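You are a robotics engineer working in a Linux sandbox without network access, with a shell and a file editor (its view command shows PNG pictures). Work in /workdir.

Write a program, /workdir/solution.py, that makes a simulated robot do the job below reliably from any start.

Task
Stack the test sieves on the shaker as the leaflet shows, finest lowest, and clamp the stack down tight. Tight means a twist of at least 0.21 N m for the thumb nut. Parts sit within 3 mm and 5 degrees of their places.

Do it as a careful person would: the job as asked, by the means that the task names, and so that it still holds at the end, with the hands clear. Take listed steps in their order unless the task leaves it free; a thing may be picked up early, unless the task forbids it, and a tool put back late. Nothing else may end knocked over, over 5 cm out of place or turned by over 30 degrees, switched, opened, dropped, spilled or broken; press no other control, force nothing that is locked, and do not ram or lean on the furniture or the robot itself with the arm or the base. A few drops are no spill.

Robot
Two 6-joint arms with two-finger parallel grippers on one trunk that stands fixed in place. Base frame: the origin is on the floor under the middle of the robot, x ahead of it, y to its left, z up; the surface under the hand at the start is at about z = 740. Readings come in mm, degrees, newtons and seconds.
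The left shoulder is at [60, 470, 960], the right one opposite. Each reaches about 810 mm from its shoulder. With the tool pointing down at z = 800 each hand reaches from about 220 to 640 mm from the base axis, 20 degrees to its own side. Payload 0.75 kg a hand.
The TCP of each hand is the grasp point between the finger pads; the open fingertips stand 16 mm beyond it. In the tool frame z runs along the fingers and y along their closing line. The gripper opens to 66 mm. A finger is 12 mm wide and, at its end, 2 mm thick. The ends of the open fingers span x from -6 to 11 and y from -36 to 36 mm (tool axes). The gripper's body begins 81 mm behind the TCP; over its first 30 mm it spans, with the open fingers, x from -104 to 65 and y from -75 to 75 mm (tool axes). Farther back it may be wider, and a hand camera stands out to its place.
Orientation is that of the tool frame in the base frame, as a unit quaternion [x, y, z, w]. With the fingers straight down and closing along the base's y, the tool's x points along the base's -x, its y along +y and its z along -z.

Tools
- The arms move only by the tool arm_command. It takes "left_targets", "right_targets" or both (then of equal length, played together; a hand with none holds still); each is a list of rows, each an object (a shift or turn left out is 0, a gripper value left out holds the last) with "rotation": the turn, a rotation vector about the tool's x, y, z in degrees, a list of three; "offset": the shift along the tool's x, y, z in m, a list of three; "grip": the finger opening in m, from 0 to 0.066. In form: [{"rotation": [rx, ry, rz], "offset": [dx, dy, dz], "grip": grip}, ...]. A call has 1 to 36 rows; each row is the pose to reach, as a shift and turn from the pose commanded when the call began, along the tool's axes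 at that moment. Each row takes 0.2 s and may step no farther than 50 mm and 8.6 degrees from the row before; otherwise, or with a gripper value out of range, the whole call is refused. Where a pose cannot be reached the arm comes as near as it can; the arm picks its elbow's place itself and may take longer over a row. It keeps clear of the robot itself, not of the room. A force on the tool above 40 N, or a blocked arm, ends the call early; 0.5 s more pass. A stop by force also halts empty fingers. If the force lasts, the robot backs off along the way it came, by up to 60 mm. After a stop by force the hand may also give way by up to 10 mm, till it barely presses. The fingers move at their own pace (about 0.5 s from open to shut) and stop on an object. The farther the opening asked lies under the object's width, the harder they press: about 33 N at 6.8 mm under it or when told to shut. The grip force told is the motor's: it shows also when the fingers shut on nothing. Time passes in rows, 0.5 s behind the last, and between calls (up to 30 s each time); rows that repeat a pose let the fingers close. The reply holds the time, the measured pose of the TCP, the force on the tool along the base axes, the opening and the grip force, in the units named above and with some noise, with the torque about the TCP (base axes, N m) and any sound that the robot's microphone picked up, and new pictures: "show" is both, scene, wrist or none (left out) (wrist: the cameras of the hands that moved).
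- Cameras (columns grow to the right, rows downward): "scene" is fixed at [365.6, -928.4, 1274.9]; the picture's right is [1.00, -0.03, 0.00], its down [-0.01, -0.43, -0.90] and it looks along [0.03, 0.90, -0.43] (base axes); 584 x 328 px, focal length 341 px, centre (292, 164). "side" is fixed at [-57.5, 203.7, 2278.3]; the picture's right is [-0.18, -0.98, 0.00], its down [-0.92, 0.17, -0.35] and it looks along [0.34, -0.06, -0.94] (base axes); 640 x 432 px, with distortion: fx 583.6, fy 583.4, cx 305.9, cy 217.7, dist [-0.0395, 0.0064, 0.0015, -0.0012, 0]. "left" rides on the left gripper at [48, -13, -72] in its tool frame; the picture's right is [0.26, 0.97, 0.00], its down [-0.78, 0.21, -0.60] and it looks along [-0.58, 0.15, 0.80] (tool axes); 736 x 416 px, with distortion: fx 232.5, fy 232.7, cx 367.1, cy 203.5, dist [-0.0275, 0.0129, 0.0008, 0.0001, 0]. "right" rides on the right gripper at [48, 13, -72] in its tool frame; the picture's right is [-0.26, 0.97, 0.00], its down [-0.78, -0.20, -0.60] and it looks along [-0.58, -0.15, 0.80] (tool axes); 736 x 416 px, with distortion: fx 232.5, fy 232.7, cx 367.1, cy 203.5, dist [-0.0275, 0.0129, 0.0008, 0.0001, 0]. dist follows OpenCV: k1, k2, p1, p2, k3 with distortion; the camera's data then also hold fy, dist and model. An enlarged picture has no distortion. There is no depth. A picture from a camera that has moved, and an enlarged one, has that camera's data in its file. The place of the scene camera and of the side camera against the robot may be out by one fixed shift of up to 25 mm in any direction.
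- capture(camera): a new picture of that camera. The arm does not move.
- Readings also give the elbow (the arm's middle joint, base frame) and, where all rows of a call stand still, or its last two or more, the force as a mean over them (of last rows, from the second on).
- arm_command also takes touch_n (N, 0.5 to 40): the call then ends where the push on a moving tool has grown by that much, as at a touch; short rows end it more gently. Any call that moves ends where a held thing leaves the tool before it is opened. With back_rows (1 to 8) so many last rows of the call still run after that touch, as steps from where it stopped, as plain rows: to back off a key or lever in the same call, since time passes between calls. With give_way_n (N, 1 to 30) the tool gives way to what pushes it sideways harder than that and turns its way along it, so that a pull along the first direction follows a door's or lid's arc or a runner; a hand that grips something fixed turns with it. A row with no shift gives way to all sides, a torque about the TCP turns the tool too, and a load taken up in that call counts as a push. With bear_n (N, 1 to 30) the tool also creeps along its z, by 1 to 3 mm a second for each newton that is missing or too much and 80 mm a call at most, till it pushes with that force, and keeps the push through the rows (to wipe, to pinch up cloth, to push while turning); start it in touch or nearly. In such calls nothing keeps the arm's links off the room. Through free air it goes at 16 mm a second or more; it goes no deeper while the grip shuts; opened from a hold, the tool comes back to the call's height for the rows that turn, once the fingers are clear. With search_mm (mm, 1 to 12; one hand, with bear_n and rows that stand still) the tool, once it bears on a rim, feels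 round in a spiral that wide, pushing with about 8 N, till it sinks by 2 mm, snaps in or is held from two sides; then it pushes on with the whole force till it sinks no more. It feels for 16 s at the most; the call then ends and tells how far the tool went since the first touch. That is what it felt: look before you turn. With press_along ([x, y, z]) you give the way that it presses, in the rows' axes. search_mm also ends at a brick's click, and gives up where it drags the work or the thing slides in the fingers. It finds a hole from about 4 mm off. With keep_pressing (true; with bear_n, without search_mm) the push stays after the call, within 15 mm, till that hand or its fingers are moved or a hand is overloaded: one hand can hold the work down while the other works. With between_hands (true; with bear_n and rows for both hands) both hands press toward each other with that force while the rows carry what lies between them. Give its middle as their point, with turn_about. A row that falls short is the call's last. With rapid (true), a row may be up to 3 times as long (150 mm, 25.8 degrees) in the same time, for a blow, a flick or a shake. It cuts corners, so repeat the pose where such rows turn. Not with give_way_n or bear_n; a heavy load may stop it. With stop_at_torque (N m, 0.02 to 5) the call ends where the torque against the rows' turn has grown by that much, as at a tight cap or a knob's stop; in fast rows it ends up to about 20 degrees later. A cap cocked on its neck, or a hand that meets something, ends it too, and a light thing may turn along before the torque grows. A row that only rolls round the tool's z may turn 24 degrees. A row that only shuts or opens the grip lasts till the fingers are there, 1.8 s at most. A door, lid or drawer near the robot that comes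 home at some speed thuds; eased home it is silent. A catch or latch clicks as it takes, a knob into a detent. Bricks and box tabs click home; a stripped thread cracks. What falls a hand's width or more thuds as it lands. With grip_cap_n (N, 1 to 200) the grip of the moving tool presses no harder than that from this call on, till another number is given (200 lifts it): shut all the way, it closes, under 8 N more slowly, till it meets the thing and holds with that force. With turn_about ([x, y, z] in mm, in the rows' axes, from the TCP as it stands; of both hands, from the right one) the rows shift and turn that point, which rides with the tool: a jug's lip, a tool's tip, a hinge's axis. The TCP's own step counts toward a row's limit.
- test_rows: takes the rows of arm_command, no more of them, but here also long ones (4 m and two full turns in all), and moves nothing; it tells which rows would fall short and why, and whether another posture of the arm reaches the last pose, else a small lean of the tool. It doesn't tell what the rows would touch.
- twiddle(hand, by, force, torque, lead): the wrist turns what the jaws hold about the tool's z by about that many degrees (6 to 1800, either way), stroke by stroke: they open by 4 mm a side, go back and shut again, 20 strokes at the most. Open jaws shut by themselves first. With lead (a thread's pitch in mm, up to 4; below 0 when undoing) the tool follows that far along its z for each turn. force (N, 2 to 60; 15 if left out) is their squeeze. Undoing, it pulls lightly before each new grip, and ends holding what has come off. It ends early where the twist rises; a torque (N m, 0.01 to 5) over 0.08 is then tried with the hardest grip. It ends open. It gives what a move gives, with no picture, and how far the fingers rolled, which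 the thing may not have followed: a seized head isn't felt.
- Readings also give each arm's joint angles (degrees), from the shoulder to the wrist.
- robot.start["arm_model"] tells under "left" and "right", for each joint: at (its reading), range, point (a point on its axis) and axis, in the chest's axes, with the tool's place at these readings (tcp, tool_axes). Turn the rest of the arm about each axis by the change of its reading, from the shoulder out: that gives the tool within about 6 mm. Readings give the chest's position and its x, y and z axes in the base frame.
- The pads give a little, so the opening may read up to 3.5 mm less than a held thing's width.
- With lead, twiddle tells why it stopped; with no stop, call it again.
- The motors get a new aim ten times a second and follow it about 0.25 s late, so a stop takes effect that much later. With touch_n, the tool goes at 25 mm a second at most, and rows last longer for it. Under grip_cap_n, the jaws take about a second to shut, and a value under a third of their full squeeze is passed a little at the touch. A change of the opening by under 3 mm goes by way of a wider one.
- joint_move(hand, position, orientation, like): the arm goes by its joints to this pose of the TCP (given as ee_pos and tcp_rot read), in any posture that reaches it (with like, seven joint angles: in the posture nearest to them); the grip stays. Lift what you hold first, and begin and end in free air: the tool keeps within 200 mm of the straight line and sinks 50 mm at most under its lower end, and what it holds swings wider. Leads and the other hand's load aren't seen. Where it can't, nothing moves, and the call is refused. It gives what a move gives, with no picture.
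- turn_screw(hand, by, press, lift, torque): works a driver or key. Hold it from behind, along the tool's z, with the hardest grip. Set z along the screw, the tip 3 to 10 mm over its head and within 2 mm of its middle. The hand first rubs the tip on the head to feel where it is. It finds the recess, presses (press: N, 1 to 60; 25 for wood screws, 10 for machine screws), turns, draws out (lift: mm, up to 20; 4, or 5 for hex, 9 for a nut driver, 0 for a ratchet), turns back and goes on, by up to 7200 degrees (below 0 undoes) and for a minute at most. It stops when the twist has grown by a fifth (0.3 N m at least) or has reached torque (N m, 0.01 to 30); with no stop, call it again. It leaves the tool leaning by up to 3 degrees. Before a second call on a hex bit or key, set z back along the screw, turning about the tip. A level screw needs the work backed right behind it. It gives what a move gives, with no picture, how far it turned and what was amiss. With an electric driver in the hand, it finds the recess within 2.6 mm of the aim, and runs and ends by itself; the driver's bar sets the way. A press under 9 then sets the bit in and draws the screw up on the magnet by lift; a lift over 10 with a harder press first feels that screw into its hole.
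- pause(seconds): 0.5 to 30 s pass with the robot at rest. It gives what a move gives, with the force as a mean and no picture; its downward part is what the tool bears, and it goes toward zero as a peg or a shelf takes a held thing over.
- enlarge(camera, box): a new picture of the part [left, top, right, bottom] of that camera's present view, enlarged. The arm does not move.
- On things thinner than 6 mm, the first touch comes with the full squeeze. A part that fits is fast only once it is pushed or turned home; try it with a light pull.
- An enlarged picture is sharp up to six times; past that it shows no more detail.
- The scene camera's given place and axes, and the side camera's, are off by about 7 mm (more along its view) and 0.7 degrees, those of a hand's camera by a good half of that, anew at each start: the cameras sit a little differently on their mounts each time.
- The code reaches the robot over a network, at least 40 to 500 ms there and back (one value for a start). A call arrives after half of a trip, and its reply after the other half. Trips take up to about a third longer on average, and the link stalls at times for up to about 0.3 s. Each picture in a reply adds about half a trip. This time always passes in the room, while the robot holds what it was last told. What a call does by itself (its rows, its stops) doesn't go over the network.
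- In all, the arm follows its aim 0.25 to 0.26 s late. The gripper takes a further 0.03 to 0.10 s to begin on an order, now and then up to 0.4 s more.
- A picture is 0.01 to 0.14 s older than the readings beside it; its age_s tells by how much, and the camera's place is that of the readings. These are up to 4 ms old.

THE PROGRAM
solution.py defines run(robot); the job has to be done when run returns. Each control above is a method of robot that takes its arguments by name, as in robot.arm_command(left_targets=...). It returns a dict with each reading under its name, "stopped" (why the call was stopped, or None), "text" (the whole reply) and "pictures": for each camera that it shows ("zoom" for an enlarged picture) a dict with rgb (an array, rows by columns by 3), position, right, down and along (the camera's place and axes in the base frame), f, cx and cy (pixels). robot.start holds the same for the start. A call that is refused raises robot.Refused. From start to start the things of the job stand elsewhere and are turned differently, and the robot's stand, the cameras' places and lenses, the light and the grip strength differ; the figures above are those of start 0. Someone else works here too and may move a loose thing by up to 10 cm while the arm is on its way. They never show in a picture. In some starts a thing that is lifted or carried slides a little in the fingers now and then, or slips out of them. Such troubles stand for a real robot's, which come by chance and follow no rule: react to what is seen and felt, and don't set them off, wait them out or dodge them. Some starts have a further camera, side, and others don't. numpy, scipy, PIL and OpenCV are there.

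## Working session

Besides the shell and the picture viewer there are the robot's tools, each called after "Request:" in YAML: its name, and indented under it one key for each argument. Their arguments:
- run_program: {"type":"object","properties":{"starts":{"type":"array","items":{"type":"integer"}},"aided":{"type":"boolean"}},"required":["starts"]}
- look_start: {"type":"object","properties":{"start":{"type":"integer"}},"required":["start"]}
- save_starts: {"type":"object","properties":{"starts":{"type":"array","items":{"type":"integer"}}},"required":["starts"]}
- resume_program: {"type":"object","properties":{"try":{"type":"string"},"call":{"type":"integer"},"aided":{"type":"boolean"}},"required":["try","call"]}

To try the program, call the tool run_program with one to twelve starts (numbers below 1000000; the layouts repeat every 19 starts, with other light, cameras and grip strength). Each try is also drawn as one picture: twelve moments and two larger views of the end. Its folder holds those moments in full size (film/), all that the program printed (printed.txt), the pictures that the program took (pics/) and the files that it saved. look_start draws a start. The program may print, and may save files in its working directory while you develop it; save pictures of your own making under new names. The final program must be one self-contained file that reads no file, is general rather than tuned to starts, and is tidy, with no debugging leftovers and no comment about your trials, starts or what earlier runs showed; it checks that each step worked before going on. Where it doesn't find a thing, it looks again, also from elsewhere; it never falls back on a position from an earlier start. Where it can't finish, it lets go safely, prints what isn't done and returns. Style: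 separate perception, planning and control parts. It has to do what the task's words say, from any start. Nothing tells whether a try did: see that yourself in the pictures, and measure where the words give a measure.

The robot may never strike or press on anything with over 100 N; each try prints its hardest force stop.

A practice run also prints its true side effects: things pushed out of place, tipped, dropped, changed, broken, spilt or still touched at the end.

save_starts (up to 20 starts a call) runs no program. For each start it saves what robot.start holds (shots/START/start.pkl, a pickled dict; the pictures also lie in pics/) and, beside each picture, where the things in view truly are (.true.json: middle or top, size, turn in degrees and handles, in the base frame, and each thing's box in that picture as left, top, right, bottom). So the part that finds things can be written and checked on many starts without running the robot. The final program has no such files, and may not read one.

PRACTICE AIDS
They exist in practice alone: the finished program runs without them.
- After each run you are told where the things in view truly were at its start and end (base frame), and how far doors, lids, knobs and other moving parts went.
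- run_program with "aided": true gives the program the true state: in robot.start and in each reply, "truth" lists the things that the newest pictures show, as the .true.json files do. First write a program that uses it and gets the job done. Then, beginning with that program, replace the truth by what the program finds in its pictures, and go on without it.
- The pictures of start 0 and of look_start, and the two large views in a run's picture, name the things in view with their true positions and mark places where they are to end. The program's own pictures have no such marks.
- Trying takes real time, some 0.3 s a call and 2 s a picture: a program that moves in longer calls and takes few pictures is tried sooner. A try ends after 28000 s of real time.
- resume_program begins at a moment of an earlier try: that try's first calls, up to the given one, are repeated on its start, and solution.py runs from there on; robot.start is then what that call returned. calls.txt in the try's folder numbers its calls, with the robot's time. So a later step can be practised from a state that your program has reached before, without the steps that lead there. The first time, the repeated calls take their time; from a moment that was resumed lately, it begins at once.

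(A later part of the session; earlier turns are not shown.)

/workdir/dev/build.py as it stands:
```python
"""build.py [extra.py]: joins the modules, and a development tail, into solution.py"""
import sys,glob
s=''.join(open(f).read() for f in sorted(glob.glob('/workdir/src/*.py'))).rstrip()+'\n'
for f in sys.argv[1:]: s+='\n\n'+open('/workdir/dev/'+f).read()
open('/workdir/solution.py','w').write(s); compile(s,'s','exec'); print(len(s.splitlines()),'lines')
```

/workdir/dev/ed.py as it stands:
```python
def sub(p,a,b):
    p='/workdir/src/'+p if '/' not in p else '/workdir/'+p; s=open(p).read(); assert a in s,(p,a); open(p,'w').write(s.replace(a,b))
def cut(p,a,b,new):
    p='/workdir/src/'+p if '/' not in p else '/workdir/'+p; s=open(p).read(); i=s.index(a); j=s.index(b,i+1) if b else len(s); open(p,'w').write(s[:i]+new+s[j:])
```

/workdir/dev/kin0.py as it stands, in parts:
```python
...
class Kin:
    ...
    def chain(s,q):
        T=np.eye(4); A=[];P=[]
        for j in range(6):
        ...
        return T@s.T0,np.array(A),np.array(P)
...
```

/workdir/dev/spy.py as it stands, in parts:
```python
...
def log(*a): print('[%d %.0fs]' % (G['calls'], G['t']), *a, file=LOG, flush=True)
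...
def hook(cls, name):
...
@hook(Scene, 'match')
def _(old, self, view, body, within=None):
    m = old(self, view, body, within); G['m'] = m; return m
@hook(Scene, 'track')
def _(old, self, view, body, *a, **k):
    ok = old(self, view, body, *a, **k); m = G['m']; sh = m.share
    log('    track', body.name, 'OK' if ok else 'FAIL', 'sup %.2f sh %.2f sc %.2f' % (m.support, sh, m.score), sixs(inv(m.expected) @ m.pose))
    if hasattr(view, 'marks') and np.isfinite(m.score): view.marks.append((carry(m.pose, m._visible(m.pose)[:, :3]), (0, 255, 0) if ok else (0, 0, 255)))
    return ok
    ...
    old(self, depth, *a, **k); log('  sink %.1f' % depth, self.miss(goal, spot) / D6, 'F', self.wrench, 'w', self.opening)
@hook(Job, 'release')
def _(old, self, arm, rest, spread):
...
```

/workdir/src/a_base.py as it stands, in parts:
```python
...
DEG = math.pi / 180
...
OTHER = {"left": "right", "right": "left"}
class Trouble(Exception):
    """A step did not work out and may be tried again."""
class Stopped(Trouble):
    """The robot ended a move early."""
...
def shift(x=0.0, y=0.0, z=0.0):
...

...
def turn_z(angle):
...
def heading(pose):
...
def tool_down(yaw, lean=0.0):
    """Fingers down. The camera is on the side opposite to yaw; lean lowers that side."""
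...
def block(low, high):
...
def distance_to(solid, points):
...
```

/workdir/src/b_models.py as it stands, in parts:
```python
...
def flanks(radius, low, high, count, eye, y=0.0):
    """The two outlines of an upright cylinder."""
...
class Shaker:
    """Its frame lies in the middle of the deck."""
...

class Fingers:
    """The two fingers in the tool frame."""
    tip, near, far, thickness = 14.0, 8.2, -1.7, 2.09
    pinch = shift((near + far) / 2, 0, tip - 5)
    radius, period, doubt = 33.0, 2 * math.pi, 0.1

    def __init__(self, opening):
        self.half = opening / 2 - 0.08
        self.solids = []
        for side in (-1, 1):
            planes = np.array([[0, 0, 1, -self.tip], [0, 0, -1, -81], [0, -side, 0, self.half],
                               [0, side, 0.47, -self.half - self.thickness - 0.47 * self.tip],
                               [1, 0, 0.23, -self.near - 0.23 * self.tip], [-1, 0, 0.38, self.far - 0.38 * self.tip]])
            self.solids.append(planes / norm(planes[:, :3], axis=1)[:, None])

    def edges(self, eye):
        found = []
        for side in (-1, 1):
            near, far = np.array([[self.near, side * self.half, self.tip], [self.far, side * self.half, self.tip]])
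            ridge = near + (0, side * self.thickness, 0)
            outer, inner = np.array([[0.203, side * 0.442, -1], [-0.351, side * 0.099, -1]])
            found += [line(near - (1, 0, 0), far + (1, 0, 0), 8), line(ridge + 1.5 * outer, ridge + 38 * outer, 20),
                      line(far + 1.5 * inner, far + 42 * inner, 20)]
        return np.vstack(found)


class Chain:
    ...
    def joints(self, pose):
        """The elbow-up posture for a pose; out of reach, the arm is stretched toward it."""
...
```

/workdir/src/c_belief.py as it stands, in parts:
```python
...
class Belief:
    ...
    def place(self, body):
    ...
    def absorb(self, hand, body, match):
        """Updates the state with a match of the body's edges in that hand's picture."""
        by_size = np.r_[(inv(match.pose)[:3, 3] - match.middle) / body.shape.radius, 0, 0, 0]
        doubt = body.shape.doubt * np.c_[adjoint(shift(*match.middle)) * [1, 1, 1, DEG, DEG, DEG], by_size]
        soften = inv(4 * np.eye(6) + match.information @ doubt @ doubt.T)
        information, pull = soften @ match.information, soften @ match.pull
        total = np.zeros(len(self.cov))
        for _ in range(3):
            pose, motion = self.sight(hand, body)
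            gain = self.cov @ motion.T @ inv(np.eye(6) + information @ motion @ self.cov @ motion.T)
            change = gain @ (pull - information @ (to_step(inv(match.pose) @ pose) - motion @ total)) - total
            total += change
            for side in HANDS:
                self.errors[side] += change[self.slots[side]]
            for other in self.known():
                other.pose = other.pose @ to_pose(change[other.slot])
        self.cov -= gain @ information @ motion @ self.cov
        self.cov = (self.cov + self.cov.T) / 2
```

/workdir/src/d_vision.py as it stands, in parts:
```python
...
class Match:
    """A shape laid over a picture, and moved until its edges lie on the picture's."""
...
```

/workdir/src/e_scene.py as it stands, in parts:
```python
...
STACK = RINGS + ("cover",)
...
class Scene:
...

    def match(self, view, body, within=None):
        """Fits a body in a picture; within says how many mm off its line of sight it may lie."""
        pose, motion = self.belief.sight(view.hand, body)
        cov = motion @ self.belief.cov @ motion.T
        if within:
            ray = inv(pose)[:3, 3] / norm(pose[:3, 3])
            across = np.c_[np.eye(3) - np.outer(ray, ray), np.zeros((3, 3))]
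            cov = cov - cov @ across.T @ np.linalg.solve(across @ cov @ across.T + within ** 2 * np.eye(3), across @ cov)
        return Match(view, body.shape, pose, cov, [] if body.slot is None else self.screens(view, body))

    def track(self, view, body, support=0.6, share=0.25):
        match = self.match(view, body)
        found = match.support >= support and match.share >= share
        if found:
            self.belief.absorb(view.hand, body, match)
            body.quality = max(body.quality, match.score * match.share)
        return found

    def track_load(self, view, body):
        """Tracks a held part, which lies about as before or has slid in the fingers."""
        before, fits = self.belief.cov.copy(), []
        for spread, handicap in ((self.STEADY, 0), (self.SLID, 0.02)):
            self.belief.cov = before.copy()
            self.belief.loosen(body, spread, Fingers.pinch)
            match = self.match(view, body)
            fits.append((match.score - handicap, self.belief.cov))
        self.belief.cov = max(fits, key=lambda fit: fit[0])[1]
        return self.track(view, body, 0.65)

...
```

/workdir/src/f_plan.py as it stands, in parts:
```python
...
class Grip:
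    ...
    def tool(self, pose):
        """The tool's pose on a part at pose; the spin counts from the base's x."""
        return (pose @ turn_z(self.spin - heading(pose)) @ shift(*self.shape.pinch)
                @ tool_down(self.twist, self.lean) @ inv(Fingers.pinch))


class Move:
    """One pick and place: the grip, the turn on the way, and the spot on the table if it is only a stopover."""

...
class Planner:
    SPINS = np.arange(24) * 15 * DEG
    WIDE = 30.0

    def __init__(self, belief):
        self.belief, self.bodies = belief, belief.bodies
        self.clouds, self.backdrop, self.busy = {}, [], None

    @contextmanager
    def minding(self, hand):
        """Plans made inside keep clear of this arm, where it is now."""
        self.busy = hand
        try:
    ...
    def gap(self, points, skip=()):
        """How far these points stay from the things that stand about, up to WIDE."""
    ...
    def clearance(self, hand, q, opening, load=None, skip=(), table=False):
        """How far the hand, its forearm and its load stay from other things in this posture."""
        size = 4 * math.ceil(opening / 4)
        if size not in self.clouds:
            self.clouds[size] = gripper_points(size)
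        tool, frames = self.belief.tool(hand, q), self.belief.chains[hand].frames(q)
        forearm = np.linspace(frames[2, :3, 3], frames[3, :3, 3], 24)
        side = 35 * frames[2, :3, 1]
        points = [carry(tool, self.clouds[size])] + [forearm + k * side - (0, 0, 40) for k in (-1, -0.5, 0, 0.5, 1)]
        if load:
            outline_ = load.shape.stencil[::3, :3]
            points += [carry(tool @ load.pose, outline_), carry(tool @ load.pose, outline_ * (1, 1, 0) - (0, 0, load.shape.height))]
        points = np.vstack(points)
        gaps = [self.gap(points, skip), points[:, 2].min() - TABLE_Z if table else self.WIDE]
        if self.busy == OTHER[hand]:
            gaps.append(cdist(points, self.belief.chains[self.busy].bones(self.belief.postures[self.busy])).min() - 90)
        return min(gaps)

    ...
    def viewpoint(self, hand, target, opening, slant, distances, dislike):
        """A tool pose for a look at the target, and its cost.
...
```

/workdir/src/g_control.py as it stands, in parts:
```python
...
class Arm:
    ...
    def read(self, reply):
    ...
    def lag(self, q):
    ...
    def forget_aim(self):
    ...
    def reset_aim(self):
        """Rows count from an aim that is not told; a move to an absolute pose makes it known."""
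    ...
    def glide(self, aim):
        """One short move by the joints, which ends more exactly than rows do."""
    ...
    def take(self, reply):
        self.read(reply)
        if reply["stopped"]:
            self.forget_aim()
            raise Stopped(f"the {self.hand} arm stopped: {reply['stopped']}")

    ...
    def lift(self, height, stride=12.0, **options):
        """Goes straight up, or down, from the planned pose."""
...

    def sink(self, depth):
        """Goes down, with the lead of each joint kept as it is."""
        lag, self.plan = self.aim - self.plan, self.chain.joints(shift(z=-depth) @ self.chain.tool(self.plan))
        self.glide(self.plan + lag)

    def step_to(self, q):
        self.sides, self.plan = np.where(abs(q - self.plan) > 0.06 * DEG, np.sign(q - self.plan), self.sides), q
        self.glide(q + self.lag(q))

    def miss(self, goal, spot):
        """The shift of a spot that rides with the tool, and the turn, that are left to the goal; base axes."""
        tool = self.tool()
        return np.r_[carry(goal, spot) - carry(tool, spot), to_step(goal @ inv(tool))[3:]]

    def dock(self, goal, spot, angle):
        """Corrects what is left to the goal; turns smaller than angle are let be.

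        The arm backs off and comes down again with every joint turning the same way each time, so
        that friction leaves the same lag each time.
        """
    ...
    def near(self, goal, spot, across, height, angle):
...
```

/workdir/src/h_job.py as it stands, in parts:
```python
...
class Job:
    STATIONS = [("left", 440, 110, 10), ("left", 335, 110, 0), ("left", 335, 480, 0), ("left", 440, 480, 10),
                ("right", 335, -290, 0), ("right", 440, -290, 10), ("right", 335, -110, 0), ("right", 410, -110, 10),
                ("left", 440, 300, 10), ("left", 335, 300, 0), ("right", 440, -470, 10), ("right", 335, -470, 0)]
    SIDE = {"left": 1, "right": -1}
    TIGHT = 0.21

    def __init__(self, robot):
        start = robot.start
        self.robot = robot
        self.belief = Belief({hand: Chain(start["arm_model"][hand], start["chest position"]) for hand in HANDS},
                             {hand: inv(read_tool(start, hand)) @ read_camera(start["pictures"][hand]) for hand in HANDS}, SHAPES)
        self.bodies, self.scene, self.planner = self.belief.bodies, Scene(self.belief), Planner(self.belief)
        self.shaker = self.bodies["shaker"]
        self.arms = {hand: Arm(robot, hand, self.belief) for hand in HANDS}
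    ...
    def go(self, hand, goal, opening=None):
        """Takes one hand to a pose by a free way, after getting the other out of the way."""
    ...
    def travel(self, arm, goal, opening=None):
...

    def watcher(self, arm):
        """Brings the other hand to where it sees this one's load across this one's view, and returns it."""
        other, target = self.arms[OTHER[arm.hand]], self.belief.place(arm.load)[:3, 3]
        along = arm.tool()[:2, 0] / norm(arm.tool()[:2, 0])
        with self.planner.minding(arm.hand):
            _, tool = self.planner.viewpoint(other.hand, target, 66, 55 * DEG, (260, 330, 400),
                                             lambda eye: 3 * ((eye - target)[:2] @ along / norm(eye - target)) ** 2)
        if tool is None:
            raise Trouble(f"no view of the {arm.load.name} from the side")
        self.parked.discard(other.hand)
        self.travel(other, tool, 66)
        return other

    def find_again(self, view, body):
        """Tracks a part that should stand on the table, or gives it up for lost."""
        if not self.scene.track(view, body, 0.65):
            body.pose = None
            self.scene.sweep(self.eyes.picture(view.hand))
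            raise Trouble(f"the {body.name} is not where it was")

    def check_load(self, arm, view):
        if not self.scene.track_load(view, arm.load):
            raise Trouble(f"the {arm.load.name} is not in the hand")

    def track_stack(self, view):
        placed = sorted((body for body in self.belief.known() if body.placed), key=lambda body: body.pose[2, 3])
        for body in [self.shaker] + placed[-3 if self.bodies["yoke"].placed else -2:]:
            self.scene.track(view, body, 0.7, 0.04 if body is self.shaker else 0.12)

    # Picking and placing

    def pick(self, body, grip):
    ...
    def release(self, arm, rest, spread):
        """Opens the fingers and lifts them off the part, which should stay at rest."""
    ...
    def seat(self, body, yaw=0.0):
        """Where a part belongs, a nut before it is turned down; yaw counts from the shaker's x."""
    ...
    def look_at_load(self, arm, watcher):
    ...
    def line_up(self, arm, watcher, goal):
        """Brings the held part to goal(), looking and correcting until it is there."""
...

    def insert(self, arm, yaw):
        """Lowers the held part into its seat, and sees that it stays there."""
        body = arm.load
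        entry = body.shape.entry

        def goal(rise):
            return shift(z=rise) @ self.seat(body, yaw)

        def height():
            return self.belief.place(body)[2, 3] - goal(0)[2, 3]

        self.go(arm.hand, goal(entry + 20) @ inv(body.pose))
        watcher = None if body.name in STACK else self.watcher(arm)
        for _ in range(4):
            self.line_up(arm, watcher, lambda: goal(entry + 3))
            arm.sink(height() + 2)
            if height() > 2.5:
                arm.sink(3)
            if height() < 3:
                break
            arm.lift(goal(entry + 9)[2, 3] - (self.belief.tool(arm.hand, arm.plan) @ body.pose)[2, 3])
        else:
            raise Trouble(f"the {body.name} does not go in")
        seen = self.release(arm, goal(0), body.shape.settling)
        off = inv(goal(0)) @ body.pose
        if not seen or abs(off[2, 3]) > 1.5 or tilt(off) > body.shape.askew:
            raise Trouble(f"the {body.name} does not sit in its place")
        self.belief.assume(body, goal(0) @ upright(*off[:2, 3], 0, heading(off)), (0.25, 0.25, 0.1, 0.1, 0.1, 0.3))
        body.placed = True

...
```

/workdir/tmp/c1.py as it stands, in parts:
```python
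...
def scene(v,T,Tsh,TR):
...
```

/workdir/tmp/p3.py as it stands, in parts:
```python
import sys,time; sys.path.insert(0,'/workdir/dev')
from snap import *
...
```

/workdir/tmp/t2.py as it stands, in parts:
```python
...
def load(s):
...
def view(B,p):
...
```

View /workdir/tmp/a.png

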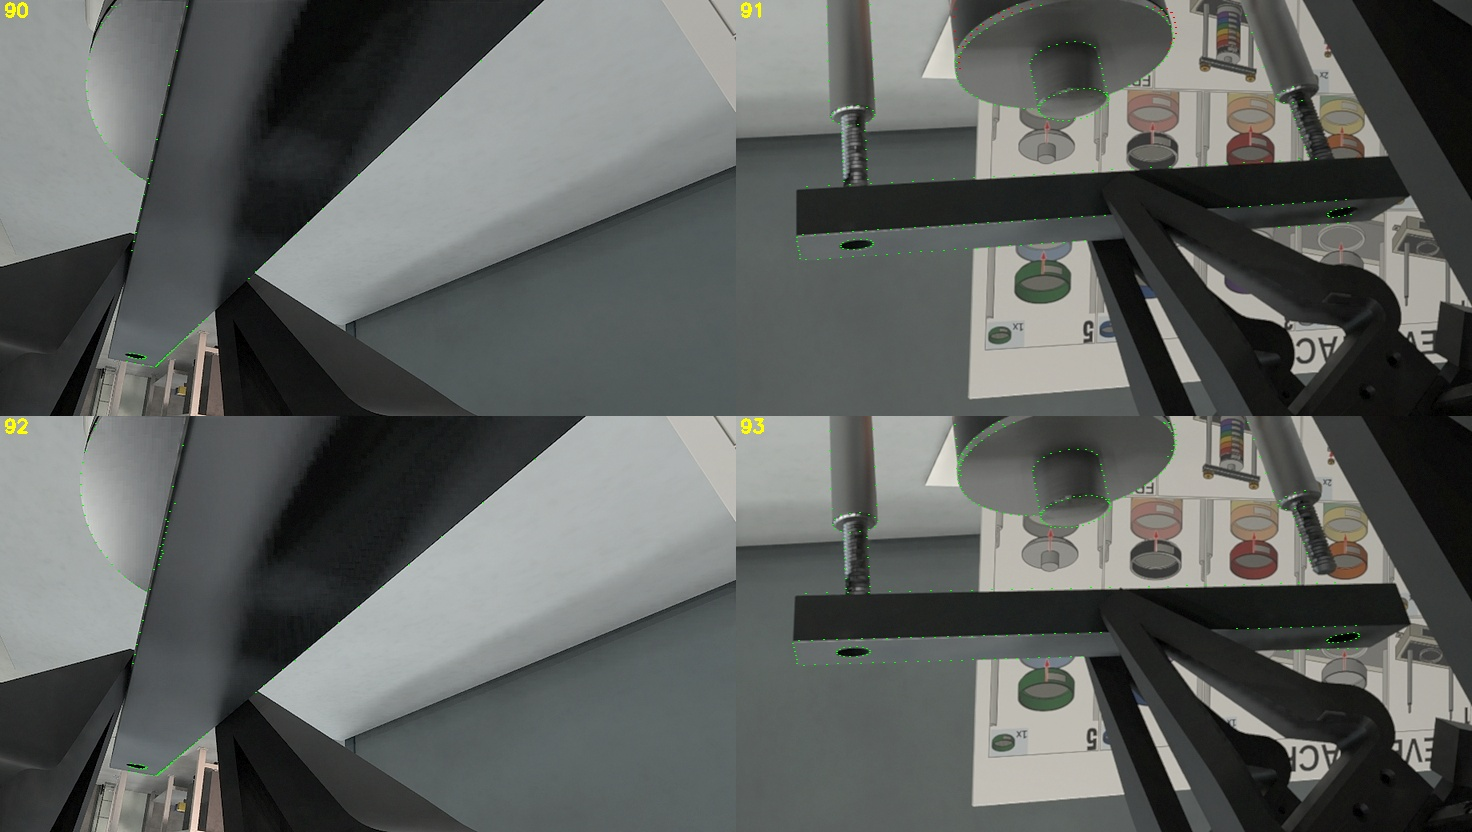

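```bash
cd /workdir; cp -r src src_v28; cat > tmp/e1.py <<'E'
import sys; sys.path.insert(0,'/workdir/dev')
from ed import *
# models
sub('b_models.py','''class Fingers:
''','''class Stud:
    """The threaded end of one of the shaker's posts, in the shaker's frame."""
    radius, period, doubt = 40.0, math.pi, 0.15

    def __init__(self, y):
        self.y = y

    def edges(self, eye):
        return flanks(Shaker.stud - 0.3, Shaker.shoulder + 2, Shaker.tip - 1.5, 36, eye, self.y)


class Fingers:
''')
sub('c_belief.py','''match.middle) / body.shape.radius, 0, 0, 0]
        doubt = body.shape.doubt * np.c_''','''match.middle) / match.shape.radius, 0, 0, 0]
        doubt = match.shape.doubt * np.c_''')
sub('e_scene.py','''    def match(self, view, body, within=None):
        """Fits a body in a picture; within says how many mm off its line of sight it may lie."""''','''    def match(self, view, body, within=None, detail=None):
        """Fits a body, or a detail of it, in a picture; within says how many mm off its line of sight it may lie."""''')
sub('e_scene.py','Match(view, body.shape, pose, cov,','Match(view, detail or body.shape, pose, cov,')
sub('e_scene.py','''    def track(self, view, body, support=0.6, share=0.25):
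        match = self.match(view, body)
''','''    def track(self, view, body, support=0.6, share=0.25, detail=None):
        match = self.match(view, body, detail=detail)
''')
sub('e_scene.py','return self.track(view, body, 0.65)','return self.track(view, body, 0.65, 0.12)')
# planner
sub('f_plan.py','''        """The tool's pose on a part at pose; the spin counts from the base's x."""
        return (pose @ turn_z(self.spin - heading(pose)) @ shift(*self.shape.pinch)
                @ tool_down(self.twist, self.lean) @ inv(Fingers.pinch))''','''        """The tool's pose on a part at pose; the spin counts from the base's x.

        Leaning fingers grip higher, so that their lowest corner stays as high.
        """
        higher = shift(z=5 * (math.cos(self.lean) + abs(math.sin(self.lean)) - 1))
        return (pose @ turn_z(self.spin - heading(pose)) @ shift(*self.shape.pinch) @ higher
                @ tool_down(self.twist, self.lean) @ inv(Fingers.pinch))''')
sub('f_plan.py','''    WIDE = 30.0
''','''    WIDE = 30.0
    BEAM = block((-500, -2000, 0), (176, 2000, 865))
''')
sub('f_plan.py','''        gaps = [self.gap(points, skip), points''','''        gaps = [self.gap(points, skip), distance_to(self.BEAM, points).min(), points''')
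sub('f_plan.py','"""How far the hand, its forearm and its load stay from other things in this posture."""','"""How far the hand, its forearm and its load stay from other things, and from the robot\'s beam."""')
# control
sub('g_control.py','''        if reply["stopped"]:
            self.forget_aim()
            raise Stopped(f"the {self.hand} arm stopped: {reply['stopped']}")''','''        if reply["stopped"] or "out of reach" in reply["text"]:
            self.forget_aim()
            raise Stopped(f"the {self.hand} arm stopped: {reply['stopped'] or 'out of reach'}")''')
cut('g_control.py','    def sink(self, depth):','    def step_to(','''    def sink(self, depth):
        """Goes straight down: the waist is given no lead, so that it stays put, and shoulder and elbow keep theirs."""
        q = self.chain.joints(shift(z=-depth) @ self.chain.tool(self.plan))
        self.sides = np.r_[0, self.sides[1:3], self.sides_for(q)[3:]]
        self.plan = q
        self.glide(q + self.lag(q))

    def feel_down(self):
        """Feels round on what the load stands on until it sinks into its hole, if there is one near."""
        self.robot.arm_command(**{self.hand + "_targets": [{}] * 2}, bear_n=5, search_mm=2.5,
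                               press_along=(-self.tool()[2, :3]).tolist())
        self.take(self.robot.pause(seconds=0.5))
        self.forget_aim()
        self.reset_aim()

    def sides_for(self, q):
        return np.where(abs(q - self.plan) > 0.06 * DEG, np.sign(q - self.plan), self.sides)

''')
sub('g_control.py','self.sides, self.plan = np.where(abs(q - self.plan) > 0.06 * DEG, np.sign(q - self.plan), self.sides), q','self.sides, self.plan = self.sides_for(q), q')
sub('g_control.py','''        self.robot.arm_command(**{self.hand + "_targets": [{}] * 2}, bear_n=5, search_mm=2.5,
                               press_along=(-self.tool()[2, :3]).tolist())
        self.take(self.robot.pause(seconds=0.5))
''','''        self.read(self.robot.arm_command(**{self.hand + "_targets": [{}] * 2}, bear_n=5, search_mm=2.5,
                                         press_along=(-self.tool()[2, :3]).tolist()))
''')
# job
cut('h_job.py','    def watcher(self, arm):','    def find_again(','''    def watcher(self, arm, angle):
        """Brings the other hand to where it sees this one's load from the side, and returns it.

        It looks at about this angle to the holder's own view.
        """
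        other, target = self.arms[OTHER[arm.hand]], self.belief.place(arm.load)[:3, 3]
        across = (turn_z(heading(arm.tool()) + angle))[:3, 1]
        with self.planner.minding(arm.hand):
            _, tool = self.planner.viewpoint(other.hand, target, 66, 55 * DEG, (260, 330, 400),
                                             lambda eye: 4 * abs((eye - target) @ across / norm(eye - target)))
        if tool is None:
            raise Trouble(f"no view of the {arm.load.name} from the side")
        self.parked.discard(other.hand)
        self.travel(other, tool, 66)
        return other

''')
sub('h_job.py','''        if not self.scene.track_load(view, arm.load):''','''        if arm.opening < arm.load.shape.width - 5 or not self.scene.track_load(view, arm.load):''')
sub('h_job.py','''            self.scene.track(view, body, 0.7, 0.04 if body is self.shaker else 0.12)
''','''            self.scene.track(view, body, 0.7, 0.04 if body is self.shaker else 0.12)
        for y in (-Shaker.span, Shaker.span) if self.bodies["cover"].placed else ():
            self.scene.track(view, self.shaker, 0.7, 0.15, Stud(y))
''')
cut('h_job.py','    def insert(self, arm, yaw):','        seen = self.release(arm, goal(0)','''    def lower(self, arm, goal):
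        """Lowers the held part, first only a little way in, and tells whether it got down into its seat."""
        body = arm.load

        def height():
            return self.belief.place(body)[2, 3] - goal[2, 3]

        arm.sink(height() - body.shape.entry + 3.5)
        if height() > body.shape.entry - 1.7 and body.name not in STACK:
            arm.feel_down()
        for push in (2, 1):
            if height() > body.shape.entry - 1.2:
                break
            arm.sink(height() + push)
            if height() < 1.6:
                return True
        arm.lift(goal[2, 3] + body.shape.entry + 9 - (self.belief.tool(arm.hand, arm.plan) @ body.pose)[2, 3])
        return False

    def insert(self, arm, yaw):
        """Brings the held part into its seat, and sees that it stays there."""
        body, watcher = arm.load, None
        entry = body.shape.entry

        def goal(rise):
            return shift(z=rise) @ self.seat(body, yaw)

        self.go(arm.hand, goal(entry + 20) @ inv(body.pose))
        if body.name not in STACK:
            self.look_at_load(arm, self.watcher(arm, 0))
        for attempt, aside in enumerate(self.ASIDE):
            if body.name not in STACK or attempt > 1:
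                watcher = self.watcher(arm, (attempt + 1) * 90 * DEG)
            self.line_up(arm, watcher, lambda: shift(*aside) @ goal(entry + 2.5))
            if self.lower(arm, goal(0)):
                break
        else:
            raise Trouble(f"the {body.name} does not go in")
''')
sub('h_job.py','''    TIGHT = 0.21
''','''    ASIDE = [(0, 0), (0, 0), (0, 0), (-1, 0.6), (1, 0.6), (0, -1.2)]
    TIGHT = 0.21
''')
E
cat dev/ed.py; python tmp/e1.py; sed -i 's/def _(old, self, view, body, within=None):/def _(old, self, view, body, *a, **k):/; s/m = old(self, view, body, within); G/m = old(self, view, body, *a, **k); G/' dev/spy.py; sed -i "s/log('    track', body.name,/log('    track', body.name if m.shape is body.shape else 'stud',/" dev/spy.py
cat >> tmp/e1b.py <<'E'
s=open('/workdir/dev/spy.py').read()
s=s.replace("@hook(Job, 'release')","""@hook(Arm, 'feel_down')
def _(old, self):
    a = self.tool(); old(self); log('  FEEL', (self.tool() - a)[:3, 3])
@hook(Job, 'lower')
def _(old, self, arm, goal):
    ok = old(self, arm, goal); log(' LOWER', arm.load.name, ok); return ok
@hook(Job, 'release')""")
open('/workdir/dev/spy.py','w').write(s)
E
python tmp/e1b.py; python dev/build.py spy.py; cat tmp/p3.py tmp/p4.py
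```

```text
def sub(p,a,b):
    p='/workdir/src/'+p if '/' not in p else '/workdir/'+p; s=open(p).read(); assert a in s,(p,a); open(p,'w').write(s.replace(a,b))
def cut(p,a,b,new):
    p='/workdir/src/'+p if '/' not in p else '/workdir/'+p; s=open(p).read(); i=s.index(a); j=s.index(b,i+1) if b else len(s); open(p,'w').write(s[:i]+new+s[j:])
1873 lines
import sys,time; sys.path.insert(0,'/workdir/dev')
from snap import *
names=list(STACK)+['yoke']+list(NUTS)
def truth_belief(s):
    S=pickle.load(open('/workdir/runs/013_start1/mark_pan.pkl','rb')); B=belief_of(S)
    for h in HANDS: B.errors[h]*=0
    T=json.load(open(f'/workdir/tmp/truth{s}.json')); sh=pickle.load(open('/workdir/tmp/shakers.pkl','rb'))[s]
    B.bodies['shaker'].pose=upright(round((sh[0]-40)/50)*50+40,round((sh[1]-40)/50)*50+40,785.5)
    for n,t in zip(names,T):
        B.bodies[n].pose=upright(*t['centre'][:2],740+SHAPES[n].height,(t['yaw']+(90 if n in RINGS else 0))*DEG); B.bodies[n].label_known=n in RINGS[1:]
    return B
if __name__=='__main__':
  for s in range(19):
    B=truth_belief(s); P=Planner(B); P.fence()
    for n in names:
        b=B.bodies[n]; d=min(norm(b.pose[:2,3]-c.shoulder[:2]) for c in B.chains.values())
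        if d>640:
            R=P.ranked(b,P.grips(b.shape,P.spins_on(b,b.pose)),b.pose)
            print(s,n,b.pose[:2,3],round(d),len(R),[(round(c,1),g.hand,round(g.lean/DEG),round(g.spin/DEG)) for c,g in R[:2]])
        if n in RINGS: b.pose=b.pose@shift(z=-500)
import sys,time; sys.path.insert(0,'/workdir/tmp')
from p3 import *
from scipy.optimize import minimize
rng=np.random.default_rng(0)
def parts(opening):
    P={'rail':box_points((-30, -75, -105), (30, 75, -81), 9),'bracket':box_points((-104, -22, -150), (-30, 22, -108), 9),'cam':box_points((40, -25, -92), (66, 25, -68), 9),'body':box_points((-38, -45, -215), (38, 45, -105), 16)}
    F=[]
    for rise, side in itertools.product(np.arange(12, 95, 6.0), (-1, 1)):
        y = sorted(side * (opening / 2 + np.array([0, Fingers.thickness + 0.47 * rise])))
        F.append(box_points((max(-30, Fingers.far - 0.38 * rise), y[0], Fingers.tip - rise),(min(30, Fingers.near + 0.33 * rise), y[1], Fingers.tip - rise), 9))
    P['fing']=np.vstack(F); return P
def gaps(B,hand,T,P):
    ch=B.chains[hand]; q=ch.joints(T); fr=ch.frames(q); sh=B.bodies['shaker']
    d=norm(T[:3,3]-ch.hand*T[:3,2]-ch.shoulder)-ch.upper-ch.fore
    out={'limit':min((81-q[1]/DEG)*3,-d)}
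    fore=np.linspace(fr[2,:3,3],fr[3,:3,3],24); side=33*fr[2,:3,1]
    pts={k:carry(T,v) for k,v in P.items()}; pts['fore']=np.vstack([fore+k*side-(0,0,z) for k in (-1,-.5,0,.5,1) for z in (0,30)])
    for k,v in pts.items():
        L=carry(inv(sh.pose),v); out[k]=min(min(distance_to(s,L).min() for s in sh.shape.solids),v[:,2].min()-740)
    return out,q
if __name__=='__main__':
  for s,n in ((0,NUTS[0]),(6,NUTS[0]),(11,NUTS[0]),(12,NUTS[0]),(17,NUTS[1]),(14,'black'),(17,'black')):
    B=truth_belief(s); b=B.bodies[n]; nut=n in NUTS; P=parts(42 if nut else 4)
    for hand in HANDS:
      for maxside in (0,25,90):
        def T_of(x):
            side=np.clip(x[2],-maxside,maxside)*DEG
            R=turn_z(x[0]*DEG)@to_pose([0,0,0,side,0,0])@tool_down(0,x[1]*DEG)
            p=b.pose[:3,3]+(0,0,-5)
            if not nut:
                a=x[0]*DEG+np.pi/2*np.sign(x[3]) if maxside<90 else x[3]*DEG
                p=p+np.array([np.cos(a),np.sin(a),0])*(37 if maxside<90 else 31)
            return shift(*p)@R@shift(-Fingers.middle,0,5-Fingers.tip)
        f=lambda x:-min(gaps(B,hand,T_of(x),P)[0].values())
        if norm(b.pose[:2,3]-B.chains[hand].shoulder[:2])>790: continue
        X=np.c_[rng.uniform(-180,180,500),rng.uniform(-55,55,500),rng.uniform(-55,55,500),rng.uniform(-180,180,500)]
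        X=X[np.argsort([f(x) for x in X])[:6]]
        r=min((minimize(f,x,method='Nelder-Mead',options=dict(maxfev=200,initial_simplex=x+np.r_[np.zeros((1,4)),8*np.eye(4)])) for x in X),key=lambda r:r.fun)
        g,q=gaps(B,hand,T_of(r.x),P); r.x[2]=np.clip(r.x[2],-maxside,maxside)
        print(s,n[-5:],hand,maxside,'best %.1f'%-r.fun,r.x.round(),{k:round(v) for k,v in g.items() if v<-r.fun+3},(q/DEG).round())
```

```bash
cd /workdir; python dev/build.py spy.py; grep -n "def lower" -A22 src/h_job.py | head -30; grep -c "FEEL" dev/spy.py
```

```text
1873 lines
201:    def lower(self, arm, goal):
202-        """Lowers the held part, first only a little way in, and tells whether it got down into its seat."""
203-        body = arm.load
204-
205-        def height():
206-            return self.belief.place(body)[2, 3] - goal[2, 3]
207-
208-        arm.sink(height() - body.shape.entry + 3.5)
209-        if height() > body.shape.entry - 1.7 and body.name not in STACK:
210-            arm.feel_down()
211-        for push in (2, 1):
212-            if height() > body.shape.entry - 1.2:
213-                break
214-            arm.sink(height() + push)
215-            if height() < 1.6:
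216-                return True
217-        arm.lift(goal[2, 3] + body.shape.entry + 9 - (self.belief.tool(arm.hand, arm.plan) @ body.pose)[2, 3])
218-        return False
219-
220-    def insert(self, arm, yaw):
221-        """Brings the held part into its seat, and sees that it stays there."""
222-        body, watcher = arm.load, None
223-        entry = body.shape.entry
1
```

Request:
run_program:
  starts: [1,3,5,7,15,16,18,9]

```text
start 1: the program ran to its end; ended at 1209 s after 618 calls; force stops 0; side effects: none; picture: runs/033_start1/film.png
truly, at the start (base frame, mm): catch pan middle [561.0, 424.0, 752.0], turned -82.0 degrees; test sieve middle [433.0, -159.0, 752.0], turned -3.0 degrees; test sieve middle [402.0, 238.0, 752.0], turned -73.0 degrees; test sieve middle [536.0, -298.0, 752.0], turned -116.0 degrees; test sieve middle [589.0, 242.0, 752.0], turned 178.0 degrees; test sieve middle [331.0, -304.0, 752.0], turned -87.0 degrees; test sieve middle [419.0, 382.0, 752.0], turned 171.0 degrees; test sieve middle [639.0, -103.0, 752.0], turned 55.0 degrees; sieve cover middle [459.0, 537.0, 753.0], turned 42.0 degrees; clamp yoke middle [464.0, -491.0, 747.0], turned -19.0 degrees; thumb nut middle [372.0, -10.0, 749.0], turned -112.0 degrees; thumb nut middle [348.0, 107.0, 749.0], turned -180.0 degrees
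truly, at the end (base frame, mm): catch pan middle [490.0, 40.0, 798.0], turned -4.0 degrees; test sieve middle [491.0, 40.0, 816.0], turned -87.0 degrees; test sieve middle [490.0, 40.0, 834.0], turned 90.0 degrees; test sieve middle [491.0, 39.0, 852.0], turned -89.0 degrees; test sieve middle [490.0, 39.0, 870.0], turned 91.0 degrees; test sieve middle [491.0, 39.0, 887.0], turned 87.0 degrees; test sieve middle [490.0, 40.0, 905.0], turned -86.0 degrees; test sieve middle [490.0, 39.0, 923.0], turned 101.0 degrees; sieve cover middle [490.0, 40.0, 943.0], turned -62.0 degrees; clamp yoke middle [490.0, 39.0, 965.0], turned 90.0 degrees; thumb nut middle [490.0, -38.0, 981.0], turned -106.0 degrees; thumb nut middle [490.0, 118.0, 981.0], turned 156.0 degrees
solution.py:591: RuntimeWarning: Mean of empty slice.
  self.share = shown.mean()
  ret = ret.dtype.type(ret / rcount)

start 3: the program ran to its end; ended at 59 s after 31 calls; force stops 0; side effects: none; picture: runs/033_start3/film.png
truly, at the start (base frame, mm): catch pan middle [501.0, 372.0, 752.0], turned 35.0 degrees; test sieve middle [379.0, -148.0, 752.0], turned 30.0 degrees; test sieve middle [349.0, 175.0, 752.0], turned 37.0 degrees; test sieve middle [698.0, -174.0, 752.0], turned -161.0 degrees; test sieve middle [607.0, 190.0, 752.0], turned -119.0 degrees; test sieve middle [413.0, -315.0, 752.0], turned -46.0 degrees; test sieve middle [340.0, 414.0, 752.0], turned -72.0 degrees; test sieve middle [536.0, -167.0, 752.0], turned 149.0 degrees; sieve cover middle [462.0, 505.0, 753.0], turned 129.0 degrees; clamp yoke middle [588.0, -385.0, 747.0], turned 24.0 degrees; thumb nut middle [331.0, -47.0, 749.0], turned 71.0 degrees; thumb nut middle [354.0, 50.0, 749.0],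 turned 173.0 degrees
truly, at the end (base frame, mm): catch pan middle [501.0, 372.0, 752.0], turned 35.0 degrees; test sieve middle [379.0, -148.0, 752.0], turned 30.0 degrees; test sieve middle [349.0, 175.0, 752.0], turned 37.0 degrees; test sieve middle [698.0, -174.0, 752.0], turned -161.0 degrees; test sieve middle [607.0, 190.0, 752.0], turned -119.0 degrees; test sieve middle [413.0, -315.0, 752.0], turned -46.0 degrees; test sieve middle [340.0, 414.0, 752.0], turned -72.0 degrees; test sieve middle [536.0, -167.0, 752.0], turned 149.0 degrees; sieve cover middle [462.0, 505.0, 753.0], turned 129.0 degrees; clamp yoke middle [588.0, -385.0, 747.0], turned 24.0 degrees; thumb nut middle [331.0, -47.0, 749.0], turned 71.0 degrees; thumb nut middle [354.0, 50.0, 749.0], turned 173.0 degrees
 tool_down(-self.SIDE[hand] * (15 - 30 * attempt) * DEG, lean * DEG), 4)
    ~~~~~~~^^^^^^^^^^^^^^^^^^^^^^^^^^^^^^^^^^^^^^^^^^^^^^^^^^^^^^^^^^^^^^^^^^^^^^^^^^^^^^^^^^^^^^^^^^^^^^^^^^^^^^^^^^^^^^^^^^^^^^^^
  File "solution.py", line 1425, in go
    self.travel(self.arms[hand], goal, opening)
    ~~~~~~~~~~~^^^^^^^^^^^^^^^^^^^^^^^^^^^^^^^^
  File "solution.py", line 1431, in travel
    path = self.planner.route(arm.hand, goal, max(opening or 0, arm.opening), arm.load)
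  File "solution.py", line 1147, in route
    raise Trouble("a pose is out of reach")
<run_path>.Trouble: a pose is out of reach

start 5: the program ran to its end; ended at 1131 s after 658 calls; force stops 0; side effects: none; picture: runs/033_start5/film.png
truly, at the start (base frame, mm): catch pan middle [514.0, 487.0, 752.0], turned 2.0 degrees; test sieve middle [341.0, 112.0, 752.0], turned 70.0 degrees; test sieve middle [465.0, 353.0, 752.0], turned -162.0 degrees; test sieve middle [356.0, -337.0, 752.0], turned -61.0 degrees; test sieve middle [351.0, 299.0, 752.0], turned -160.0 degrees; test sieve middle [345.0, -157.0, 752.0], turned -78.0 degrees; test sieve middle [373.0, 520.0, 752.0], turned 130.0 degrees; test sieve middle [603.0, -6.0, 752.0], turned 171.0 degrees; sieve cover middle [574.0, 613.0, 753.0], turned 66.0 degrees; clamp yoke middle [545.0, -204.0, 747.0], turned -41.0 degrees; thumb nut middle [604.0, 296.0, 749.0], turned 76.0 degrees; thumb nut middle [397.0, -59.0, 749.0], turned 170.0 degrees
truly, at the end (base frame, mm): catch pan middle [490.0, 140.0, 798.0], turned -90.0 degrees; test sieve middle [490.0, 139.0, 816.0], turned 24.0 degrees; test sieve middle [491.0, 139.0, 834.0], turned 91.0 degrees; test sieve middle [491.0, 140.0, 852.0], turned -89.0 degrees; test sieve middle [491.0, 139.0, 870.0], turned -91.0 degrees; test sieve middle [490.0, 140.0, 887.0], turned -94.0 degrees; test sieve middle [490.0, 139.0, 905.0], turned 69.0 degrees; test sieve middle [491.0, 139.0, 923.0], turned -82.0 degrees; sieve cover middle [491.0, 139.0, 943.0], turned 6.0 degrees; clamp yoke middle [490.0, 139.0, 965.0], turned 91.0 degrees; thumb nut middle [490.0, 218.0, 981.0], turned 9.0 degrees; thumb nut middle [490.0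, 62.0, 981.0], turned 162.0 degrees
solution.py:591: RuntimeWarning: Mean of empty slice.
  self.share = shown.mean()
  ret = ret.dtype.type(ret / rcount)

start 7: the program ran to its end; ended at 1069 s after 634 calls; force stops 0; side effects: none; picture: runs/033_start7/film.png
truly, at the start (base frame, mm): catch pan middle [547.0, 415.0, 752.0], turned 109.0 degrees; test sieve middle [304.0, -15.0, 752.0], turned -114.0 degrees; test sieve middle [387.0, 238.0, 752.0], turned 159.0 degrees; test sieve middle [622.0, -201.0, 752.0], turned -137.0 degrees; test sieve middle [586.0, 271.0, 752.0], turned 30.0 degrees; test sieve middle [318.0, -232.0, 752.0], turned 5.0 degrees; test sieve middle [342.0, 499.0, 752.0], turned -119.0 degrees; test sieve middle [617.0, -76.0, 752.0], turned 106.0 degrees; sieve cover middle [513.0, 531.0, 753.0], turned 80.0 degrees; clamp yoke middle [447.0, -384.0, 747.0], turned -16.0 degrees; thumb nut middle [419.0, -62.0, 749.0], turned 155.0 degrees; thumb nut middle [399.0, -210.0, 749.0], turned -137.0 degrees
truly, at the end (base frame, mm): catch pan middle [490.0, 91.0, 798.0], turned 18.0 degrees; test sieve middle [490.0, 90.0, 816.0], turned -25.0 degrees; test sieve middle [491.0, 89.0, 834.0], turned -90.0 degrees; test sieve middle [491.0, 89.0, 852.0], turned -94.0 degrees; test sieve middle [491.0, 89.0, 870.0], turned 90.0 degrees; test sieve middle [491.0, 90.0, 887.0], turned 91.0 degrees; test sieve middle [491.0, 90.0, 905.0], turned 89.0 degrees; test sieve middle [491.0, 91.0, 923.0], turned 89.0 degrees; sieve cover middle [491.0, 91.0, 943.0], turned 19.0 degrees; clamp yoke middle [490.0, 91.0, 965.0], turned 90.0 degrees; thumb nut middle [490.0, 168.0, 981.0], turned 132.0 degrees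; thumb nut middle [490.0, 12.0, 981.0], turned 154.0 degrees
solution.py:591: RuntimeWarning: Mean of empty slice.
  self.share = shown.mean()
  ret = ret.dtype.type(ret / rcount)

start 15: the program ran to its end; ended at 1319 s after 783 calls; force stops 0; side effects: none; picture: runs/033_start15/film.png
truly, at the start (base frame, mm): catch pan middle [598.0, 448.0, 752.0], turned -92.0 degrees; test sieve middle [382.0, 156.0, 752.0], turned 10.0 degrees; test sieve middle [391.0, 22.0, 752.0], turned -29.0 degrees; test sieve middle [458.0, -104.0, 752.0], turned -110.0 degrees; test sieve middle [666.0, 270.0, 752.0], turned -115.0 degrees; test sieve middle [387.0, -219.0, 752.0], turned 165.0 degrees; test sieve middle [449.0, 394.0, 752.0], turned -96.0 degrees; test sieve middle [644.0, -52.0, 752.0], turned 83.0 degrees; sieve cover middle [432.0, 520.0, 753.0], turned 168.0 degrees; clamp yoke middle [559.0, -302.0, 747.0], turned -179.0 degrees; thumb nut middle [351.0, 280.0, 749.0], turned -171.0 degrees; thumb nut middle [531.0, 289.0, 749.0], turned 178.0 degrees
truly, at the end (base frame, mm): catch pan middle [540.0, 90.0, 798.0], turned -52.0 degrees; test sieve middle [540.0, 90.0, 816.0], turned 90.0 degrees; test sieve middle [540.0, 90.0, 834.0], turned 90.0 degrees; test sieve middle [540.0, 89.0, 852.0], turned -89.0 degrees; test sieve middle [540.0, 89.0, 870.0], turned -90.0 degrees; test sieve middle [540.0, 88.0, 887.0], turned -93.0 degrees; test sieve middle [540.0, 88.0, 905.0], turned 89.0 degrees; test sieve middle [540.0, 88.0, 923.0], turned 153.0 degrees; sieve cover middle [540.0, 87.0, 943.0], turned 63.0 degrees; clamp yoke middle [541.0, 89.0, 965.0], turned -90.0 degrees; thumb nut middle [540.0, 12.0,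 981.0], turned 98.0 degrees; thumb nut middle [540.0, 168.0, 981.0], turned 140.0 degrees
solution.py:591: RuntimeWarning: Mean of empty slice.
  self.share = shown.mean()
  ret = ret.dtype.type(ret / rcount)

start 16: the program ran to its end; ended at 1260 s after 736 calls; force stops 0; side effects: none; picture: runs/033_start16/film.png
truly, at the start (base frame, mm): catch pan middle [526.0, 218.0, 752.0], turned -141.0 degrees; test sieve middle [425.0, -151.0, 752.0], turned -128.0 degrees; test sieve middle [351.0, 199.0, 752.0], turned 80.0 degrees; test sieve middle [488.0, -268.0, 752.0], turned -101.0 degrees; test sieve middle [543.0, 466.0, 752.0], turned 17.0 degrees; test sieve middle [367.0, -290.0, 752.0], turned -83.0 degrees; test sieve middle [329.0, 399.0, 752.0], turned 20.0 degrees; test sieve middle [654.0, -149.0, 752.0], turned 140.0 degrees; sieve cover middle [436.0, 445.0, 753.0], turned 1.0 degrees; clamp yoke middle [595.0, -366.0, 747.0], turned 97.0 degrees; thumb nut middle [328.0, 71.0, 749.0], turned -153.0 degrees; thumb nut middle [333.0, 11.0, 749.0], turned -30.0 degrees
truly, at the end (base frame, mm): catch pan middle [489.0, 40.0, 798.0], turned -66.0 degrees; test sieve middle [489.0, 40.0, 816.0], turned -90.0 degrees; test sieve middle [490.0, 40.0, 834.0], turned 90.0 degrees; test sieve middle [490.0, 40.0, 852.0], turned -92.0 degrees; test sieve middle [490.0, 39.0, 870.0], turned 88.0 degrees; test sieve middle [490.0, 39.0, 887.0], turned 94.0 degrees; test sieve middle [490.0, 38.0, 905.0], turned 90.0 degrees; test sieve middle [490.0, 38.0, 923.0], turned -101.0 degrees; sieve cover middle [490.0, 38.0, 943.0], turned -74.0 degrees; clamp yoke middle [490.0, 39.0, 965.0], turned 89.0 degrees; thumb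 nut middle [490.0, 118.0, 981.0], turned 146.0 degrees; thumb nut middle [490.0, -38.0, 981.0], turned -99.0 degrees
solution.py:591: RuntimeWarning: Mean of empty slice.
  self.share = shown.mean()
  ret = ret.dtype.type(ret / rcount)

start 18: the program ran to its end; ended at 1114 s after 701 calls; force stops 0; side effects: none; picture: runs/033_start18/film.png
truly, at the start (base frame, mm): catch pan middle [477.0, 316.0, 752.0], turned -119.0 degrees; test sieve middle [393.0, -102.0, 752.0], turned 134.0 degrees; test sieve middle [394.0, 195.0, 752.0], turned -25.0 degrees; test sieve middle [638.0, -221.0, 752.0], turned 57.0 degrees; test sieve middle [629.0, 249.0, 752.0], turned -88.0 degrees; test sieve middle [481.0, -247.0, 752.0], turned -73.0 degrees; test sieve middle [362.0, 388.0, 752.0], turned 96.0 degrees; test sieve middle [517.0, -128.0, 752.0], turned 27.0 degrees; sieve cover middle [524.0, 487.0, 753.0], turned 44.0 degrees; clamp yoke middle [607.0, -403.0, 747.0], turned -179.0 degrees; thumb nut middle [420.0, 5.0, 749.0], turned -109.0 degrees; thumb nut middle [362.0, 41.0, 749.0], turned 159.0 degrees
truly, at the end (base frame, mm): catch pan middle [541.0, 40.0, 798.0], turned -17.0 degrees; test sieve middle [541.0, 39.0, 816.0], turned 88.0 degrees; test sieve middle [542.0, 39.0, 834.0], turned -92.0 degrees; test sieve middle [542.0, 38.0, 852.0], turned 86.0 degrees; test sieve middle [541.0, 39.0, 870.0], turned -94.0 degrees; test sieve middle [541.0, 39.0, 887.0], turned -94.0 degrees; test sieve middle [541.0, 38.0, 905.0], turned -91.0 degrees; test sieve middle [540.0, 38.0, 923.0], turned 90.0 degrees; sieve cover middle [540.0, 37.0, 943.0], turned -61.0 degrees; clamp yoke middle [539.0, 39.0, 965.0],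 turned -90.0 degrees; thumb nut middle [540.0, -38.0, 981.0], turned -89.0 degrees; thumb nut middle [540.0, 118.0, 981.0], turned -179.0 degrees

start 9: the program ran to its end; ended at 1223 s after 721 calls; force stops 0; side effects: none; picture: runs/033_start9/film.png
truly, at the start (base frame, mm): catch pan middle [490.0, 422.0, 752.0], turned 13.0 degrees; test sieve middle [412.0, -94.0, 752.0], turned -10.0 degrees; test sieve middle [334.0, 219.0, 752.0], turned 173.0 degrees; test sieve middle [513.0, -415.0, 752.0], turned -51.0 degrees; test sieve middle [520.0, 300.0, 752.0], turned 34.0 degrees; test sieve middle [630.0, -256.0, 752.0], turned -102.0 degrees; test sieve middle [359.0, 406.0, 752.0], turned -151.0 degrees; test sieve middle [597.0, -88.0, 752.0], turned -9.0 degrees; sieve cover middle [535.0, 568.0, 753.0], turned 93.0 degrees; clamp yoke middle [340.0, -369.0, 747.0], turned 65.0 degrees; thumb nut middle [340.0, 14.0, 749.0], turned -59.0 degrees; thumb nut middle [311.0, 134.0, 749.0], turned -84.0 degrees
truly, at the end (base frame, mm): catch pan middle [490.0, 90.0, 798.0], turned -63.0 degrees; test sieve middle [490.0, 89.0, 816.0], turned -86.0 degrees; test sieve middle [490.0, 89.0, 834.0], turned 142.0 degrees; test sieve middle [490.0, 89.0, 852.0], turned -91.0 degrees; test sieve middle [489.0, 88.0, 870.0], turned -89.0 degrees; test sieve middle [489.0, 88.0, 887.0], turned -98.0 degrees; test sieve middle [489.0, 88.0, 905.0], turned 90.0 degrees; test sieve middle [489.0, 87.0, 923.0], turned 90.0 degrees; sieve cover middle [489.0, 87.0, 943.0], turned 48.0 degrees; clamp yoke middle [490.0, 89.0, 965.0], turned 90.0 degrees; thumb nut middle [490.0, 12.0, 981.0], turned -113.0 degrees; thumb nut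 middle [490.0, 168.0, 981.0], turned -91.0 degrees
solution.py:591: RuntimeWarning: Mean of empty slice.
  self.share = shown.mean()
  ret = ret.dtype.type(ret / rcount)
```

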